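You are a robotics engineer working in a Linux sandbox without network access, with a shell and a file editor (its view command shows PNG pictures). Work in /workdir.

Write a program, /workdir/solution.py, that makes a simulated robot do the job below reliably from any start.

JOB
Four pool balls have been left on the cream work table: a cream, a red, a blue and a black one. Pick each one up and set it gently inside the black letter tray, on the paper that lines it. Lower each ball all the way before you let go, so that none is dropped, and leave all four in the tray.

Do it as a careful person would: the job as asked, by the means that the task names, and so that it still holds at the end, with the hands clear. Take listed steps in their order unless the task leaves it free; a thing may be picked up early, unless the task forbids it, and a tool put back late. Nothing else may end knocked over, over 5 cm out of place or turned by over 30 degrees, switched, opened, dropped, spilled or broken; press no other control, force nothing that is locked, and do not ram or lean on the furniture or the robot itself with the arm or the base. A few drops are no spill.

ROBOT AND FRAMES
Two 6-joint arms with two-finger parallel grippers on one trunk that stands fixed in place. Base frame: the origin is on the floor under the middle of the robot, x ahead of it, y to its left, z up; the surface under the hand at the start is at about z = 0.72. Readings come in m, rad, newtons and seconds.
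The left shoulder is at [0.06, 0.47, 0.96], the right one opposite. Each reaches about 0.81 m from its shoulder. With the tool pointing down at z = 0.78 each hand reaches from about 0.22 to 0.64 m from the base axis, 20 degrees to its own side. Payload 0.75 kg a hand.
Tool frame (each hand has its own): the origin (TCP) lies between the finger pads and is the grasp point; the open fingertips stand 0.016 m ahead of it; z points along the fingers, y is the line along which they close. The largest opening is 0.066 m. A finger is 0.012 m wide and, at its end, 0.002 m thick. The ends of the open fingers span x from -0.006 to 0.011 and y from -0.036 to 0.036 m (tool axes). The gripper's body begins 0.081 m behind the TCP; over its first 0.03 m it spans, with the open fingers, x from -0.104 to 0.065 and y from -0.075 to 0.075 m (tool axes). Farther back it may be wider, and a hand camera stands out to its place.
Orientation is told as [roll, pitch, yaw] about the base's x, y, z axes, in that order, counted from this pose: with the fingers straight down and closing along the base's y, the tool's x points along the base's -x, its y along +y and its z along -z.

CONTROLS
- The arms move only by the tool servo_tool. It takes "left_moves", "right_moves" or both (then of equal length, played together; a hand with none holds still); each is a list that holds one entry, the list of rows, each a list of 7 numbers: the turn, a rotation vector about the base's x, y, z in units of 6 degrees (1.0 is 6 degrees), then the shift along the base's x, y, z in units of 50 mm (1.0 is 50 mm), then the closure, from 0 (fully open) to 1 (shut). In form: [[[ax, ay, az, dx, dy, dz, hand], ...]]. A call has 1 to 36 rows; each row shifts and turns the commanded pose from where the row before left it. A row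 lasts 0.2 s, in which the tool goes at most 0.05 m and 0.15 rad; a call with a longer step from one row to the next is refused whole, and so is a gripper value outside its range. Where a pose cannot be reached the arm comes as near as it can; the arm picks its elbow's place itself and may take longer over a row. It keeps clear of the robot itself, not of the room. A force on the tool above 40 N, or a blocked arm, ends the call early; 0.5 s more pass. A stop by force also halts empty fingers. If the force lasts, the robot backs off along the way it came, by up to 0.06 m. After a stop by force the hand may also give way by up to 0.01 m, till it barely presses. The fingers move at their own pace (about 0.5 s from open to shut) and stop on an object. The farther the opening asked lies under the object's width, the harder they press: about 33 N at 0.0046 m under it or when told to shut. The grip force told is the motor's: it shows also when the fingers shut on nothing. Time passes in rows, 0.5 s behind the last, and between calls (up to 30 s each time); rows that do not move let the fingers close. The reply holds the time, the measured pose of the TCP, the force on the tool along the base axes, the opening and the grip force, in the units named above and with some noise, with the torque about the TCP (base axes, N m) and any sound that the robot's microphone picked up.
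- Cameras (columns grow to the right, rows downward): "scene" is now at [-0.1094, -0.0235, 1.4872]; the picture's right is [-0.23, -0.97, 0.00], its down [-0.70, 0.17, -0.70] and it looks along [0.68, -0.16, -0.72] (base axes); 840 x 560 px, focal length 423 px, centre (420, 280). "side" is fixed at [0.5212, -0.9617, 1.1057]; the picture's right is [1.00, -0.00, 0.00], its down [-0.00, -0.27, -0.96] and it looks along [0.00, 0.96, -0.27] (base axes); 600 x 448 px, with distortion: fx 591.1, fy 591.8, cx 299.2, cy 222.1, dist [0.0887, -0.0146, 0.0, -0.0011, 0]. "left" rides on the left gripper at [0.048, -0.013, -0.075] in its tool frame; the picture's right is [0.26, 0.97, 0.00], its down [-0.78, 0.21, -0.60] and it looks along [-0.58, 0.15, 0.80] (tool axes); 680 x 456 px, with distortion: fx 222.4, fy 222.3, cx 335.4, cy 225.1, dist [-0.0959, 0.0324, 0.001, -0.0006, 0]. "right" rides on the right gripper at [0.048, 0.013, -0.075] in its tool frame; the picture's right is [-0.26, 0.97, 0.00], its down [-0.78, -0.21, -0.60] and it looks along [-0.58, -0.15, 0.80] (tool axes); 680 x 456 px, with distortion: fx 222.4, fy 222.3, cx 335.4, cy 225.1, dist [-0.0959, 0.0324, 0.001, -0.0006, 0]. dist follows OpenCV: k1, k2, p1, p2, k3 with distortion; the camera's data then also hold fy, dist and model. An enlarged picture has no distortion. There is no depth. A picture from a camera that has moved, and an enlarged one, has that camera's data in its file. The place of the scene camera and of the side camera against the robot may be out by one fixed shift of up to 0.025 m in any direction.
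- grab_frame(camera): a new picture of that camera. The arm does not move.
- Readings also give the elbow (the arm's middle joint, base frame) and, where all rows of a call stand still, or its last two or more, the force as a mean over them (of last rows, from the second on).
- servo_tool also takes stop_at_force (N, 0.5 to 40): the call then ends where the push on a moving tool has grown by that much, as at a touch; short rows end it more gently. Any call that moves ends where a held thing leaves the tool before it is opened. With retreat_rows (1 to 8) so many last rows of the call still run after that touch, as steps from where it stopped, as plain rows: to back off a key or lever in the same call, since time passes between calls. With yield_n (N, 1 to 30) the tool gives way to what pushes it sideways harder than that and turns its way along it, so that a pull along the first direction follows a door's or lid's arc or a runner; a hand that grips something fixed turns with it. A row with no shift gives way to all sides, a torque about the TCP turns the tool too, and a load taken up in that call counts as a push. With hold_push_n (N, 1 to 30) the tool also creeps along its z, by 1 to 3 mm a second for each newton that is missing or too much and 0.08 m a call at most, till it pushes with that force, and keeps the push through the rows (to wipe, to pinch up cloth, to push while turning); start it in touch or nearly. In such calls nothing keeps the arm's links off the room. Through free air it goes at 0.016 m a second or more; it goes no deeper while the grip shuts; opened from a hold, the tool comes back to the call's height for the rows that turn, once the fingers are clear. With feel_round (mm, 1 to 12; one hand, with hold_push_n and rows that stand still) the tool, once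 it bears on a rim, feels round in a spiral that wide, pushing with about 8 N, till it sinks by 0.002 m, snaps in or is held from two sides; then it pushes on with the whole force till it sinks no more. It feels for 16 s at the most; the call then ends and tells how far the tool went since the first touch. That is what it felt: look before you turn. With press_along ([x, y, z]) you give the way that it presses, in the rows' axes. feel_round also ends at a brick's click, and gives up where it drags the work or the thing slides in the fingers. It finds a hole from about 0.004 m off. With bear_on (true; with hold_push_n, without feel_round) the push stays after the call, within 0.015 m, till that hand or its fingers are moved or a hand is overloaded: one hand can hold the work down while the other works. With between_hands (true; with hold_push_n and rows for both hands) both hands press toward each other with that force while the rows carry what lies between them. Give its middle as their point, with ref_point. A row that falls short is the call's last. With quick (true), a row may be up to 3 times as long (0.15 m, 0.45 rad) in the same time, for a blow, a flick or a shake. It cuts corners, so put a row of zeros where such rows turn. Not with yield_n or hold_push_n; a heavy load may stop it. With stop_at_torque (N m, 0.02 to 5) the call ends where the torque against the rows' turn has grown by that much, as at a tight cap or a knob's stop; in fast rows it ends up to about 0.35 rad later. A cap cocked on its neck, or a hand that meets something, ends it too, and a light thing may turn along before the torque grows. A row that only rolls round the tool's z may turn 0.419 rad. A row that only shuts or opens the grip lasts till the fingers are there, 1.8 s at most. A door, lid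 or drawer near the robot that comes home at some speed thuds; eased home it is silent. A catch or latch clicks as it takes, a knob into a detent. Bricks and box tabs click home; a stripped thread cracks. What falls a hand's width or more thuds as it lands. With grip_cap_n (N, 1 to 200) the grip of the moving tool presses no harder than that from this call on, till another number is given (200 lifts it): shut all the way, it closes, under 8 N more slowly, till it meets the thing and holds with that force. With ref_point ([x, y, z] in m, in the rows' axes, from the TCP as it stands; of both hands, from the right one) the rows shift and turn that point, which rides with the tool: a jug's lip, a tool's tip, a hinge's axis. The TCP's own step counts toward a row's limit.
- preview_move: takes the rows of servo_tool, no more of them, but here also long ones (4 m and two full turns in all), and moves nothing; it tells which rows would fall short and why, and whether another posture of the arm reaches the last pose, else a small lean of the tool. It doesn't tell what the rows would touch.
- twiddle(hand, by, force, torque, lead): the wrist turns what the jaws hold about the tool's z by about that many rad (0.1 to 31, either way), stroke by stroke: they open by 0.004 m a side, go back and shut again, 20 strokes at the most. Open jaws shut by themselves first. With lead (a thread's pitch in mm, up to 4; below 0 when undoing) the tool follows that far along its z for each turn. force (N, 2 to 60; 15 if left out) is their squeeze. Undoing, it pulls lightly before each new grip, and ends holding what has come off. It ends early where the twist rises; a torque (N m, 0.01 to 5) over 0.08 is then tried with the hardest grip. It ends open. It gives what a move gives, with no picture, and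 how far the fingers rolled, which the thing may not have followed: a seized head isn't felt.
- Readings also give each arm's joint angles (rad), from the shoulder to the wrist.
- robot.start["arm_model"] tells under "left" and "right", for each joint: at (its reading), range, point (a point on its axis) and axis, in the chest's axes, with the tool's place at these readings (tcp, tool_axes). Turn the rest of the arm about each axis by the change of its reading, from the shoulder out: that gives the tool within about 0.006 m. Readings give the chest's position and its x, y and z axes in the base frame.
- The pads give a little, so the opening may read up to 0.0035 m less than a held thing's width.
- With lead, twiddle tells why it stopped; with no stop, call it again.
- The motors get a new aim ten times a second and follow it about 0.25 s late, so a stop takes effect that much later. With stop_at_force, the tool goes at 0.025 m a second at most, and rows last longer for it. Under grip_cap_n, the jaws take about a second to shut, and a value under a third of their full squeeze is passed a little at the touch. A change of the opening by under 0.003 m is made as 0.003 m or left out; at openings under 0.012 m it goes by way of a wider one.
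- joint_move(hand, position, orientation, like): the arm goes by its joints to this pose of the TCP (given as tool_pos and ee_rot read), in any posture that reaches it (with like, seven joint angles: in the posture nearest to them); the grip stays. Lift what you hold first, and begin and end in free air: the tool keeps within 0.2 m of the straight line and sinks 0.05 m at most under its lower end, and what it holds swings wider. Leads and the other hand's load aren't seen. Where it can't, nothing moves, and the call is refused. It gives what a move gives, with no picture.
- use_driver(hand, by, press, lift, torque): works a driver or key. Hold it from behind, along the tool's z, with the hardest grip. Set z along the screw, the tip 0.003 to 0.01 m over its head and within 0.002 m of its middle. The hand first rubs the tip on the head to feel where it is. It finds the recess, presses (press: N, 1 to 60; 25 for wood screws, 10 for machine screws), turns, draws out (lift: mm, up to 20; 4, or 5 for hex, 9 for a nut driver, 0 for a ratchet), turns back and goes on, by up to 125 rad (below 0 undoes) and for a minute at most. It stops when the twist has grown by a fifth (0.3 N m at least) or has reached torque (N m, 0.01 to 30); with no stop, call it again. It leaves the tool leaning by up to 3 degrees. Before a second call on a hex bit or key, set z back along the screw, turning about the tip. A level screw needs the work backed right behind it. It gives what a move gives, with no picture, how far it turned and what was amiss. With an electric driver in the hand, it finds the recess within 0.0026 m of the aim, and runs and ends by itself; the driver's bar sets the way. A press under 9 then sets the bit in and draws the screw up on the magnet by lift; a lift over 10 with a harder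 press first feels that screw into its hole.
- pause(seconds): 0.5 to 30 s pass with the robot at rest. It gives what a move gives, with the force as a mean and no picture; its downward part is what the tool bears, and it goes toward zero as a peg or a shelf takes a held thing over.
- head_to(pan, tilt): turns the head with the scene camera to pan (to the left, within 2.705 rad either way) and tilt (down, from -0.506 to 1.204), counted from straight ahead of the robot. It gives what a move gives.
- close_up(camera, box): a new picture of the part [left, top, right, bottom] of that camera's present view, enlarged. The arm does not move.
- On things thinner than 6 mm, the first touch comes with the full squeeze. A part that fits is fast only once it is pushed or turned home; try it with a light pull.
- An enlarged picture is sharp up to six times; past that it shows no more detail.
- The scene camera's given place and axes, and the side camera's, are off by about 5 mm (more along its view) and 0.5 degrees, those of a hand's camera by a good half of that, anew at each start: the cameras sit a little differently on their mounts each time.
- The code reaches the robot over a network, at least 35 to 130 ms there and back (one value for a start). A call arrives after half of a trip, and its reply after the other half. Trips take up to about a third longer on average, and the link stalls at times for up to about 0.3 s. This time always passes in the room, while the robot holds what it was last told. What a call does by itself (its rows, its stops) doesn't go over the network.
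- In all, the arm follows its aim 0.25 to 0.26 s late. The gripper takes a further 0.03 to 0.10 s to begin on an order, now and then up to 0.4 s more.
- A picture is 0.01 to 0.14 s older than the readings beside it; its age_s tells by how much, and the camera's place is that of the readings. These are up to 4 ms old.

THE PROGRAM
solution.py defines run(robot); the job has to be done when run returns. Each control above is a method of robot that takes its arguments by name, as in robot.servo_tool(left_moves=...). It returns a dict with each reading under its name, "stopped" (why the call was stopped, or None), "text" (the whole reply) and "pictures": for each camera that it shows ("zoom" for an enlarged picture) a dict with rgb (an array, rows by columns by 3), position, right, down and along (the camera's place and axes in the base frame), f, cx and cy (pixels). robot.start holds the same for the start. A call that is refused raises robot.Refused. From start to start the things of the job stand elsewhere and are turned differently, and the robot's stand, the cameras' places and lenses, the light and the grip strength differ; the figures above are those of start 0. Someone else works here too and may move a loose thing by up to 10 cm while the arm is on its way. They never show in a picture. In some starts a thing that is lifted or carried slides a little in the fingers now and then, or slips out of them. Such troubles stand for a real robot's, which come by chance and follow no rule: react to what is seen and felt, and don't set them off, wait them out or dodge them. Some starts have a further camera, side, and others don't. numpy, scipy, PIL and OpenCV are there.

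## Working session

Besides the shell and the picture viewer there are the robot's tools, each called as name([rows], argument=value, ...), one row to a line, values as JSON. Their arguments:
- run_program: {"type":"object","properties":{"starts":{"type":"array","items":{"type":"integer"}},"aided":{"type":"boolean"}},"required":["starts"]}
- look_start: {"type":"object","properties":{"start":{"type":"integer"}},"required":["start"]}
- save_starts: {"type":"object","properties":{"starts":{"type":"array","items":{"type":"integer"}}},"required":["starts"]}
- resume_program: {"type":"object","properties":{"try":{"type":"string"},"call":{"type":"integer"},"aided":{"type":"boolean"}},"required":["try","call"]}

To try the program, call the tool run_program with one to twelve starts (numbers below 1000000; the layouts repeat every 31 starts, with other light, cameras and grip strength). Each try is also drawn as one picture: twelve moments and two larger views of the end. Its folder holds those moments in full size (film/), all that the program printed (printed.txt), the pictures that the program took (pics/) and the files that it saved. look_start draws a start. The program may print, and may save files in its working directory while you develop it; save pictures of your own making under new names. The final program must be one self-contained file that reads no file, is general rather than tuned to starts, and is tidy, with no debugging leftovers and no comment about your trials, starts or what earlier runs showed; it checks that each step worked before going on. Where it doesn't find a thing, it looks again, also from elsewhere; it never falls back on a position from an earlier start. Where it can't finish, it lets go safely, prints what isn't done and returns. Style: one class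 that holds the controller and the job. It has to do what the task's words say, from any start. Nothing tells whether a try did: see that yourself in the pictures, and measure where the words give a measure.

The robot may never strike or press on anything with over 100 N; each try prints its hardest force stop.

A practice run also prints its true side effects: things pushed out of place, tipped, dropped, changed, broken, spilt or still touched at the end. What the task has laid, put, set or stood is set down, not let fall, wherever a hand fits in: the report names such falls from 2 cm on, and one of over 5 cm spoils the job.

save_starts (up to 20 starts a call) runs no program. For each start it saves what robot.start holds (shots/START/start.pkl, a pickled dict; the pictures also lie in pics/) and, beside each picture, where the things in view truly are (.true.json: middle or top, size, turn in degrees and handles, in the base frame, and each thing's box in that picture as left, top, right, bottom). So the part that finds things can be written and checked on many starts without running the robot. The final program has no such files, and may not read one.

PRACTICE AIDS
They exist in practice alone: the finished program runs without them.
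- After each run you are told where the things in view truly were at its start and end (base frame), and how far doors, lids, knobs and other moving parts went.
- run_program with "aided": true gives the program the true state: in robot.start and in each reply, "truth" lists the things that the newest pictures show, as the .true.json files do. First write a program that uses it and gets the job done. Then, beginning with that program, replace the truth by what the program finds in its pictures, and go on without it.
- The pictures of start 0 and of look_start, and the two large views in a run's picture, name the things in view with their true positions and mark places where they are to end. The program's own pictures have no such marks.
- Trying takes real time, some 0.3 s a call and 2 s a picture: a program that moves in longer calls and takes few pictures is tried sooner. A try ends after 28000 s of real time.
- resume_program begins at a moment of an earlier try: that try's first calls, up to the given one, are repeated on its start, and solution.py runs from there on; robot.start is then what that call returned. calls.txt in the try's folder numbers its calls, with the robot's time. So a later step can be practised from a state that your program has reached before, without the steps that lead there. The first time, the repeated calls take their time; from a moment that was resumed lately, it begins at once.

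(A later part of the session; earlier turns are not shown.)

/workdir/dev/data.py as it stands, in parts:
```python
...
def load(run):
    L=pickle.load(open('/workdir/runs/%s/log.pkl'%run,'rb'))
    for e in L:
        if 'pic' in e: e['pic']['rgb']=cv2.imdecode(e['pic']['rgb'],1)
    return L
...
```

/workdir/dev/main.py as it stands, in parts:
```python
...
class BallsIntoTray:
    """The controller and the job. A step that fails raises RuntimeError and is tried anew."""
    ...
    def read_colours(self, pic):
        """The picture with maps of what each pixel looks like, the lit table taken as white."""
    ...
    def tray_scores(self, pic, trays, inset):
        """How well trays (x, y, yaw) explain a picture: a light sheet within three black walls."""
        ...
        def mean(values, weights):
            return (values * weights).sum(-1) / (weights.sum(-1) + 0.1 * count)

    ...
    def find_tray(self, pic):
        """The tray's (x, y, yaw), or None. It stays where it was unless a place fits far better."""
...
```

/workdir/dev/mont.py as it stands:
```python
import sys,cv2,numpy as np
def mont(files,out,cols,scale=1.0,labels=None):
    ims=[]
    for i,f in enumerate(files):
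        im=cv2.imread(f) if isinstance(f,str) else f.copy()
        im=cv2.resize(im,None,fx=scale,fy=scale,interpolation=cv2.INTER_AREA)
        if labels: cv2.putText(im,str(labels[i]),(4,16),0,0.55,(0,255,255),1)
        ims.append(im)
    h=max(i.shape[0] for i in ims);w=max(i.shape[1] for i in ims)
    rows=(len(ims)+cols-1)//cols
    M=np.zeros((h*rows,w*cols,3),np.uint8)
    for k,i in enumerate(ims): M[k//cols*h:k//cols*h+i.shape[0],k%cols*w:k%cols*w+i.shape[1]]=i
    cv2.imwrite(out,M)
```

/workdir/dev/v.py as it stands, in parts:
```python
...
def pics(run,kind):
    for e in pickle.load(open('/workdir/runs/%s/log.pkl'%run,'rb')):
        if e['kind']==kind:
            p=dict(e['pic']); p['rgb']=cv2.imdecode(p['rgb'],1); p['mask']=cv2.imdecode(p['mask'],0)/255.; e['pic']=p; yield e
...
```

```bash
cd /workdir && cat dev/traytest.py; cat dev/fptest.py; cat dev/plantest.py; ls shots | tr '\n' ' '; head -12 runs/007_start34/notes.txt | cut -c1-220; grep -n "FAILED\|PICK\|SPOT\|TEXT" runs/007_start34/notes.txt | cut -c1-220
```

```text
import sys,pickle,numpy as np,glob,time
sys.path.insert(0,'/workdir/dev'); sys.path.insert(0,'/tmp')
import main as M
from v import pics
from multiprocessing import Pool
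class R: pass
def one(run):
    r=R(); r.start=pickle.load(open('/workdir/shots/0/start.pkl','rb')); j=M.BallsIntoTray(r)
    E=list(pics(run,'survey')); out=[]; ref=None
    for e in E:
        p=j.read_colours(e['pic']); p['open']=np.float32(p['mask']); p['position']=E[0]['pic']['position']
        if np.abs(np.subtract(p['along'],E[0]['pic']['along'])).max()>0.01: continue
        j.tray=None; t=j.find_tray(p)
        if ref is None: ref=t; out.append('[%.0f %.0f %.0f] %.2f'%(*(t*[1000,1000,57.3]),j.tray_scores(p,t[None],.006)[0])); continue
        old=j.tray_scores(p,ref[None],.006)[0]
        if t is None: out.append('NONE(%.2f)'%old); continue
        new=j.tray_scores(p,t[None],.006)[0]; d=np.linalg.norm((t-ref)[:2])*1000; a=abs(((t-ref)[2]+np.pi)%(2*np.pi)-np.pi)*57.3
        out.append('%.0f'%d+('' if d<6 and a<3 else '(%.0f° %.2f>%.2f)'%(a,new,old)))
        last=old
    return run+' '+' '.join(out)+' last %.2f'%last
if __name__=='__main__':
    with Pool(8) as P:
        for l in P.map(one,sorted(d.split('/')[-1] for a in sys.argv[1:] for d in glob.glob('/workdir/runs/%s_start*'%a))): print(l)
import sys,pickle,numpy as np,glob,time
sys.path.insert(0,'/workdir/dev')
import main as M
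from v import pics
from multiprocessing import Pool
class R: pass
def one(run):
    r=R(); r.start=pickle.load(open('/workdir/shots/0/start.pkl','rb')); j=M.BallsIntoTray(r)
    E=list(pics(run,'survey')); out=[]; T=[]
    for e in (E[0],E[-1]):
        p=j.read_colours(e['pic']); j.tray=e['tray']
        for c in M.COLOURS:
            if c not in e['balls']: continue
            p['open']=np.float32(p['mask']); j.balls={}; j.merits=dict.fromkeys(M.COLOURS,0); j.note_ball(p,c); T.append(j.merits[c]); j.hide(p,[e['balls'][c]+j.grid([0,0,0],[.03]*3,.06)],2); j.balls={}; j.merits=dict.fromkeys(M.COLOURS,0)
            if j.note_ball(p,c):
                b=j.balls[c]; out.append('%s %s %.2f'%(c[:3],np.round(b[:2]*1000).astype(int),j.merits[c]))
    H=[];F=[]
    for e in pics(run,'sight'):
        if e['spread']>0.1 and e['ball'] is not None:
            p=j.read_colours(e['pic']); p['open']=np.float32(p['mask']); g=j.grid(e['expected'],[.14,.14,0],.004)
            H.append(j.find_ball(p,e['colour'],g)[1]); j.hide(p,[e['ball']+j.grid([0,0,0],[.03]*3,.06)],2); F.append(j.find_ball(p,e['colour'],g)[1])
    out.append('hover true min %.2f false max %.2f'%(min(H),max(F)))
    return run+' true min %.2f '%min(T)+' | '.join(out)
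if __name__=='__main__':
    with Pool(2) as P:
        for l in P.map(one,sorted(d.split('/')[-1] for a in sys.argv[1:] for d in glob.glob('/workdir/runs/%s_start*'%a))): print(l)
import sys; sys.path.insert(0,'/workdir')
import solution as S,pickle,numpy as np,json,time
class R: pass
C=[c for c in vars(S).values() if isinstance(c,type) and c.__module__=='solution'][0]
C.note=lambda *a:None
for s in range(20):
    r=R(); r.start=pickle.load(open('/workdir/shots/%d/start.pkl'%s,'rb'))
    v=C(r)
    T=json.load(open('/workdir/shots/%d/pics/000_scene.true.json'%s))['things']
    v.balls=dict(zip(S.COLOURS,[np.array(t['centre']) for t in T if 'ball' in t['name']]))
    t=[t for t in T if 'tray' in t['name']][0]; v.tray=np.array(t['centre'][:2]+[np.radians(t['yaw']+90)])
    line=''
    def bend(h,p,a):
        arm=v.arms[h]; w=p-arm['tool']*v.tool_axes(*a)[:,2]-arm['shoulder']; L=np.linalg.norm(w)
        return np.arccos(min((arm['upper']**2+L*L-arm['fore']**2)/(2*arm['upper']*L),1))
    def room(h,p,a,c):
        ax=v.tool_axes(*a); return min(v.clearance(p+v.skins[h]@ax.T-b*ax[:,2],v.others(c)) for b in (0,.02))*1000
    for _ in range(4):
        c=min([c for c in v.balls if not v.in_tray(v.balls[c])],key=lambda c:v.plan_grasp(c)[0])
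        co,h,a=v.plan_grasp(c); line+=' | %s %2.0f° %3.0f %.2f'%(c[:4],np.degrees(a[1]),room(h,v.balls[c],a,c),bend(h,v.balls[c],a))
        sp,a=v.plan_spot(h,c); line+=' > %2.0f° %2.0f %.2f'%(np.degrees(a[1]),room(h,sp,a,c),bend(h,sp,a)); v.balls[c]=sp
    print(s,line)
0 1 10 11 12 13 14 15 16 17 18 19 2 3 4 5 6 7 8 9 9 survey [641.0 -75.0 -14.2] 0.80  [cream [558.1 214.6] 0.81] [red [746.8 186.1] 0.61] [blue [636.8 -321.1] 0.55] [black [762.1 -371.3] 0.68]
9 PICK cream left [-27.2 5.0] 0.61
14 survey [641.0 -75.0 -14.2] 0.80  [cream [557.1 213.9] 0.88] [red [747.0 186.5] 0.47] [blue [636.9 -321.1] 0.55] [black [762.1 -371.5] 0.67]
14   sight cream [17.8 -12.9 126.5] at [531.6 212.2 745.9] 0.92 lag [3.9 -3.8 -3.1]
14   realign [-25.5 -1.72 -0.00]
16 survey [615.5 -76.7 -14.2] 0.80  [cream [531.7 212.3] 0.92] [red [721.6 185.1] 0.37] [blue [611.2 -322.8] 0.55] [black [736.7 -373.1] 0.68]
16   sight cream [-4.1 1.57 126.4] at [531.6 213.3 746.4] 0.96 lag [2.9 -3.6 -2.9]
16   realign [-0.10 0.98 -0.00]
19   sight cream [2.0 -0.45 74.0] at [530.9 211.9 745.0] 0.91 lag [2.6 -2.1 -6.5]
21   sight cream [1.48 -1.80 39.4] at [529.8 210.7 744.7] 0.70 lag [2.5 -2.4 -6.5]
21   sight cream [0.35 -0.57 37.8] at [530.4 210.9 744.5] 0.75 lag [1.97 -3.5 -5.1]
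23   sight cream [0.73 -0.30 19.1] at [529.9 210.4 745.5] 0.73 lag [2.6 -3.4 -6.3]
2:9 PICK cream left [-27.2 5.0] 0.61
19:39 SPOT cream [602.9 1.59 753.6] [-40.8 55.0] room 0.66
23:56 FAILED place the hand met something above the paper
25:58 SPOT cream [602.9 1.59 753.6] [-40.8 55.0] room 0.66
29:72 FAILED place the hand met something above the paper
31:74 SPOT cream [602.9 1.59 753.6] [-40.8 55.0] room 0.66
35:88 FAILED place the hand met something above the paper
37:90 SPOT cream [602.9 1.59 753.6] [-40.8 55.0] room 0.66
41:104 FAILED place the hand met something above the paper
44:126 FAILED move_ball the cream ball was not set down in the tray
47:144 PICK blue right [14.8 7.5] 0.64
61:173 SPOT blue [609.9 -93.0 753.6] [34.4 32.5] room 26.4
68:218 PICK black right [8.0 40.0] 1.79
82:250 SPOT black [511.6 -114.5 753.6] [78.2 10.0] room 24.8
87:272 FAILED place the tray has moved
90:286 SPOT black [488.6 -120.1 753.6] [79.2 2.5] room 24.3
97:325 PICK red left [-23.6 55.0] 3.2
98:329   TEXT [left hand out of reach, approached as far as the arm can: row 12 (row 12: the arm can't take that pose from this posture; short by 0.007 m and 0.017 rad)]
99:329 FAILED move_ball the left arm fell short of its aim
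101:332 PICK cream left [-28.8 0.00] 0.57
114:358 SPOT cream [549.4 -57.5 753.6] [-57.2 47.5] room 17.8
117:372   TEXT [left hand out of reach, approached as far as the arm can: row 1 (row 1: joint 2 at its end (1 is at the shoulder); short by 0.003 m and 0.0 rad)]
118:376   TEXT [left hand out of reach, approached as far as the arm can: row 1 (row 1: joint 2 at its end (1 is at the shoulder); short by 0.004 m and 0.0 rad)]
119:379   TEXT [left hand out of reach, approached as far as the arm can: row 1 (row 1: joint 2 at its end (1 is at the shoulder); short by 0.003 m and 0.0 rad)]
120:382   TEXT [left hand out of reach, approached as far as the arm can: row 1 (row 1: joint 2 at its end (1 is at the shoulder); short by 0.003 m and 0.0 rad)]
121:385   TEXT [left hand out of reach, approached as far as the arm can: row 1 (row 1: joint 2 at its end (1 is at the shoulder); short by 0.004 m and 0.0 rad)]
124:386 FAILED place the tray has moved
127:401 SPOT cream [596.9 -3.1 753.6] [-51.4 55.0] room 0.72
131:414 FAILED place the hand met something above the paper
133:417 SPOT cream [596.9 -3.1 753.6] [-51.4 55.0] room 0.72
137:430 FAILED place the hand met something above the paper
139:432 SPOT cream [596.9 -3.1 753.6] [-51.4 55.0] room 0.72
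143:445 FAILED place the hand met something above the paper
146:471 FAILED move_ball the cream ball was not set down in the tray
149:488 PICK red left [-23.6 55.0] 3.3
156:502   TEXT [left hand out of reach, approached as far as the arm can: row 2 (row 2: the arm can't take that pose from this posture; short by 0.004 m and 0.0 rad)]
158:504   TEXT [left hand out of reach, approached as far as the arm can: row 2 (row 2: the arm can't take that pose from this posture; short by 0.005 m and 0.0 rad)]
166:520 SPOT red [569.1 -45.6 753.6] [-35.4 55.0] room 5.0
169:546   TEXT [left hand out of reach, approached as far as the arm can: row 1 (row 1: joint 2 at its end (1 is at the shoulder); short by 0.003 m and 0.0 rad)]
173:566   TEXT [left hand out of reach, approached as far as the arm can: row 16 (row 16: joint 4 at its end (1 is at the shoulder); short by 0.014 m and 0.035 rad)]
174:566 FAILED look_round the left arm fell short of its aim
175:568   TEXT [left hand out of reach, approached as far as the arm can: row 3 (row 3: joint 4 at its end (1 is at the shoulder); short by 0.023 m and 0.052 rad)]
176:568 FAILED look_round the left arm fell short of its aim
177:569   TEXT [left hand out of reach, approached as far as the arm can: row 3 (row 3: joint 4, 6 at its end (1 is at the shoulder); short by 0.037 m and 0.087 rad)]
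178:569 FAILED look_round the left arm fell short of its aim
179:569   TEXT [left hand out of reach, approached as far as the arm can: row 1 (row 1: joint 4, 6 at its end (1 is at the shoulder); short by 0.009 m and 0.017 rad)]
180:569 FAILED look_round the left arm fell short of its aim
```

```bash
cd /workdir && cat > dev/caltest.py <<'P'
import sys,pickle,numpy as np,glob,time,json
sys.path.insert(0,'/workdir/dev')
import main as M
from v import pics
from multiprocessing import Pool
import cv2; cv2.setNumThreads(1)
class R: pass
def one(run):
    s=int(run.split('start')[1])
    r=R(); r.start=pickle.load(open('/workdir/shots/0/start.pkl','rb')); j=M.BallsIntoTray(r)
    e=list(pics(run,'survey'))[0]
    p=j.read_colours(e['pic']); p['open']=np.float32(p['mask'])
    z=json.load(open(sorted(glob.glob('/workdir/runs/%s/pics/*_zoom.json'%run))[0])); used=p['position'][2]-z['position'][2]; p['position']=np.array(z['position'])
    T=json.load(open('/workdir/shots/%d/pics/000_scene.true.json'%s))['things']
    tb=np.array([t['centre'] for t in T if 'ball' in t['name']])[:,:2]
    tt=[t for t in T if 'tray' in t['name']][0]
    B=np.array(list(e['balls'].values())); 
    # true lift from the spread of the balls
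    d=lambda X:np.sqrt(((X-X.mean(0))**2).sum())
    H=p['position'][2]+used-0.7486
    true=used+H*(d(tb)/d(B[:,:2])-1) if len(B)==len(tb)==4 else np.nan
    t0=time.process_time(); out=[]
    for lift in np.arange(-0.032,0.033,0.008):
        v=dict(p,position=p['position']+M.UP*lift); t=j.find_tray(v)
        out.append((lift,t,[0]*3 if t is None else [j.tray_scores(v,t[None],i)[0] for i in (0.0015,0.003,0.006)]))
    return run,true,used,tt['yaw'],out,time.process_time()-t0
if __name__=='__main__':
    with Pool(2) as P: res=P.map(one,sorted(d.split('/')[-1] for a in sys.argv[1:] for d in glob.glob('/workdir/runs/%s_start*'%a)))
    pickle.dump(res,open('/tmp/cal.pkl','wb'))
    for run,true,used,yaw,out,dt in res:
        L=np.array([o[0] for o in out]); S=np.array([o[2] for o in out])
        est=[np.average(L,weights=np.maximum(S[:,k]-S[:,k].max()+0.03,0))*1000 for k in range(3)]
        print(run,'true %5.1f used %5.1f est'%(true*1000,used*1000),np.round(est,1),'yaw %.0f'%(yaw+90),' '.join('--' if o[1] is None else '%.0f/%.0f'%(np.degrees(o[1][2]),100*o[2][1]) for o in out),'%.1fs'%dt)
P
echo
```

```text
(no output)
```

save_starts(starts=[31,34,35,36,46])

```text
shots/31: start.pkl, pics/000_scene.true.json, pics/000_right.true.json, pics/000_left.true.json, pics/000_side.true.json
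shots/34: start.pkl, pics/000_scene.true.json, pics/000_right.true.json, pics/000_left.true.json, pics/000_side.true.json
shots/35: start.pkl, pics/000_scene.true.json, pics/000_right.true.json, pics/000_left.true.json, pics/000_side.true.json
shots/36: start.pkl, pics/000_scene.true.json, pics/000_right.true.json, pics/000_left.true.json, pics/000_side.true.json
shots/46: start.pkl, pics/000_scene.true.json, pics/000_right.true.json, pics/000_left.true.json, pics/000_side.true.json
```

```bash
cd /workdir && python3 dev/caltest.py 006 007 2>&1 | sed 's/00._start/s/' | cut -c1-200
```

```text
s0 true -21.7 used -17.7 est [-32.  -32.  -25.3] yaw 204 -156/94 -156/91 -156/87 24/84 24/80 -156/73 -156/73 -156/71 -156/69 4.6s
s14 true -15.6 used -14.2 est [-16.  -11.1  -6.3] yaw 170 -188/76 170/89 170/95 170/96 170/83 170/73 -10/75 -10/70 170/70 4.8s
s15 true -19.6 used -15.2 est [-20.  -17.4 -16. ] yaw 177 177/83 -183/88 177/90 -3/87 -3/79 -3/79 -3/73 -3/68 177/72 4.8s
s17 true  -8.6 used -14.2 est [-15.6  -8.1  -3.9] yaw 171 -188/78 171/88 171/94 171/96 171/93 171/81 -188/74 171/74 171/73 4.5s
s18 true -10.3 used  -7.4 est [-11.  -8.  -3.] yaw 7 8/73 8/85 7/89 7/96 8/89 7/75 7/73 7/74 7/73 4.9s
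s2 true -15.2 used -16.8 est [-16.  -14.8 -11.5] yaw 73 -108/75 72/95 72/97 72/96 72/87 72/74 -107/70 162/68 161/67 5.1s
s3 true -29.7 used -28.7 est [-32.  -28.  -24.7] yaw 165 165/92 165/92 165/88 165/74 -15/75 -15/78 -15/79 -15/76 -15/71 4.9s
s4 true -20.3 used -23.0 est [-24.  -19.4 -11.5] yaw 192 -169/87 -169/92 -169/93 -169/84 11/81 12/81 11/78 11/67 12/64 4.8s
s5 true -11.2 used  -6.4 est [-10.9  -8.   -3.9] yaw 2 2/75 2/85 2/89 2/94 2/86 2/76 2/74 2/73 2/73 5.0s
s6 true -21.4 used -20.7 est [-24.  -16.  -12.3] yaw 178 177/84 178/92 178/96 -182/83 178/74 -2/72 178/71 -182/70 178/68 4.9s
s7 true -18.5 used -12.0 est [-16. -15.  -8.] yaw 14 -167/84 -167/87 13/91 13/89 -167/72 -167/70 -167/70 -167/69 13/74 4.9s
s8 true -13.2 used -15.6 est [-14.5 -11.9  -6.9] yaw 91 91/83 -89/89 91/96 91/96 91/91 91/76 -89/73 182/68 -89/70 4.9s
s10 true -23.1 used -24.0 est [-24.  -18.2 -12.2] yaw 178 178/86 178/94 178/96 178/84 178/72 178/72 178/73 178/73 178/73 4.9s
s11 true -10.3 used  -8.0 est [-8.  -3.1  1.2] yaw 7 187/72 -173/85 7/89 7/96 7/97 7/80 7/74 7/74 7/74 5.0s
s12 true -22.9 used -19.6 est [-27.  -26.5 -24.1] yaw -36 -36/96 -35/97 -35/94 -35/82 145/80 145/81 145/80 145/79 145/79 5.1s
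s13 true -20.4 used -26.9 est [-26.  -23.6 -10.9] yaw 189 -171/86 -171/88 -171/86 -171/79 -171/69 9/69 -171/70 -171/69 -171/67 4.8s
s16 true -11.4 used  -8.4 est [-9.5 -3.7 -7.6] yaw 152 152/92 152/93 152/94 152/96 153/96 152/94 152/88 152/84 152/84 5.0s
s19 true -10.2 used -12.0 est [-12.  -8.  -2.] yaw 193 -167/65 -167/84 -167/89 -168/95 -167/90 -168/74 12/79 13/70 -167/69 5.1s
s31 true -20.1 used -16.4 est [-32.  -32.  -30.5] yaw 204 -156/95 -156/90 -157/81 23/86 24/78 -156/72 -157/71 -156/69 -156/68 5.3s
s34 true -22.9 used  18.1 est [-24.  -19.5 -13. ] yaw 165 165/89 165/91 165/92 165/88 -15/70 -15/76 -14/79 -15/76 -15/75 4.7s
s35 true -25.9 used  -5.6 est [-32.  -28.3 -22.3] yaw 192 -168/90 -168/90 -168/83 12/80 12/80 12/77 12/68 -168/67 12/64 5.1s
s36 true -17.7 used -15.3 est [-16.  -12.1  -8.5] yaw 2 2/82 2/88 2/94 2/94 2/79 2/74 2/73 2/73 2/72 5.4s
s46 true -19.7 used   4.7 est [-20.2 -16.  -13.1] yaw 177 177/84 177/89 177/93 -183/84 -3/79 -3/79 -3/77 -3/71 177/72 5.1s
s9 true -17.0 used -21.9 est [-23.1 -19.9 -11.5] yaw 168 169/84 169/93 169/93 169/89 168/72 168/68 169/71 169/70 169/69 5.2s
```

```bash
cd /workdir && python3 - <<'P'
import json,glob,numpy as np
for s in sorted(int(d.split('/')[1]) for d in glob.glob('shots/*')):
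    T=json.load(open('shots/%d/pics/000_scene.true.json'%s))['things']
    tt=[t for t in T if 'tray' in t['name']][0]; c=np.array(tt['centre'][:2])
    B=[np.array(t['centre'][:2]) for t in T if 'ball' in t['name']]
    sh=np.array([[.06,.47],[.06,-.47]])
    print(s,'tray',(c*1000).round(),'yaw %.0f'%(tt['yaw']+90),'dL %.0f dR %.0f'%tuple(np.linalg.norm(sh-c,axis=1)*1000),' balls',' '.join('(%.0f %.0f|%.0f %.0f)'%(*b*1000,*np.linalg.norm(sh-b,axis=1)*1000) for b in B))
P
```

```text
0 tray [561. -71.] yaw 204 dL 737 dR 640  balls (398 187|441 739) (533 178|556 802) (417 -314|861 390) (572 -388|999 519)
1 tray [488.   4.] yaw 13 dL 633 dR 639  balls (381 377|334 906) (540 235|534 853) (384 -208|751 417) (473 -236|818 475)
2 tray [514. -16.] yaw 73 dL 665 dR 642  balls (265 278|281 776) (485 267|471 851) (368 -274|805 365) (576 -276|907 551)
3 tray [595. -66.] yaw 165 dL 757 dR 670  balls (527 213|533 827) (707 185|707 921) (594 -294|932 562) (712 -342|1041 664)
4 tray [541. -73.] yaw 192 dL 725 dR 624  balls (409 146|476 708) (656 143|680 855) (336 -388|901 288) (494 -438|1006 435)
5 tray [537. -50.] yaw 2 dL 706 dR 636  balls (359 162|429 699) (575 164|599 817) (468 -321|890 434) (571 -442|1045 512)
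6 tray [460. -47.] yaw 178 dL 654 dR 582  balls (391 150|460 703) (508 143|555 759) (464 -336|902 426) (504 -448|1020 445)
7 tray [467.  10.] yaw 14 dL 614 dR 629  balls (479 280|460 859) (594 309|558 944) (340 -217|742 377) (536 -303|908 504)
8 tray [528. -11.] yaw 91 dL 671 dR 656  balls (379 343|343 873) (481 311|450 887) (439 -255|818 436) (577 -269|902 555)
9 tray [470.  39.] yaw 168 dL 595 dR 654  balls (493 253|484 843) (610 247|593 904) (388 -296|833 371) (604 -342|977 559)
10 tray [430.  52.] yaw 178 dL 558 dR 640  balls (402 343|365 882) (456 255|451 826) (397 -206|755 428) (566 -252|882 551)
11 tray [503.  -2.] yaw 7 dL 647 dR 644  balls (425 204|452 766) (534 224|534 840) (495 -257|847 484) (547 -387|986 494)
12 tray [497. -19.] yaw -36 dL 656 dR 628  balls (300 251|325 760) (452 281|435 847) (382 -277|813 375) (508 -279|873 487)
13 tray [479. -17.] yaw 189 dL 642 dR 617  balls (409 238|419 789) (499 192|520 794) (406 -276|822 397) (498 -339|920 457)
14 tray [478. -12.] yaw 170 dL 638 dR 620  balls (516 263|501 863) (600 253|582 902) (502 -271|863 485) (731 -308|1027 690)
15 tray [536. -45.] yaw 177 dL 701 dR 638  balls (446 141|507 723) (687 160|699 889) (380 -236|775 396) (482 -419|984 425)
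16 tray [446.  34.] yaw 152 dL 582 dR 635  balls (307 289|306 798) (542 364|494 963) (496 -211|809 507) (675 -215|921 666)
17 tray [416.  79.] yaw 171 dL 529 dR 654  balls (482 317|449 893) (708 216|696 944) (441 -279|840 426) (672 -296|980 636)
18 tray [535.  -2.] yaw 7 dL 670 dR 667  balls (458 308|430 874) (594 304|559 940) (341 -244|767 361) (542 -322|927 504)
19 tray [502.   8.] yaw 193 dL 639 dR 651  balls (432 306|407 861) (569 357|521 971) (376 -250|786 385) (559 -264|888 540)
31 tray [561. -71.] yaw 204 dL 737 dR 640  balls (398 187|441 739) (533 178|556 802) (417 -314|861 390) (572 -388|999 519)
34 tray [595. -66.] yaw 165 dL 757 dR 670  balls (527 213|533 827) (707 185|707 921) (594 -294|932 562) (712 -342|1041 664)
35 tray [541. -73.] yaw 192 dL 725 dR 624  balls (409 146|476 708) (656 143|680 855) (336 -388|901 288) (494 -438|1006 435)
36 tray [537. -50.] yaw 2 dL 706 dR 636  balls (359 162|429 699) (575 164|599 817) (468 -321|890 434) (571 -442|1045 512)
46 tray [536. -45.] yaw 177 dL 701 dR 638  balls (446 141|507 723) (687 160|699 889) (380 -236|775 396) (482 -419|984 425)
```

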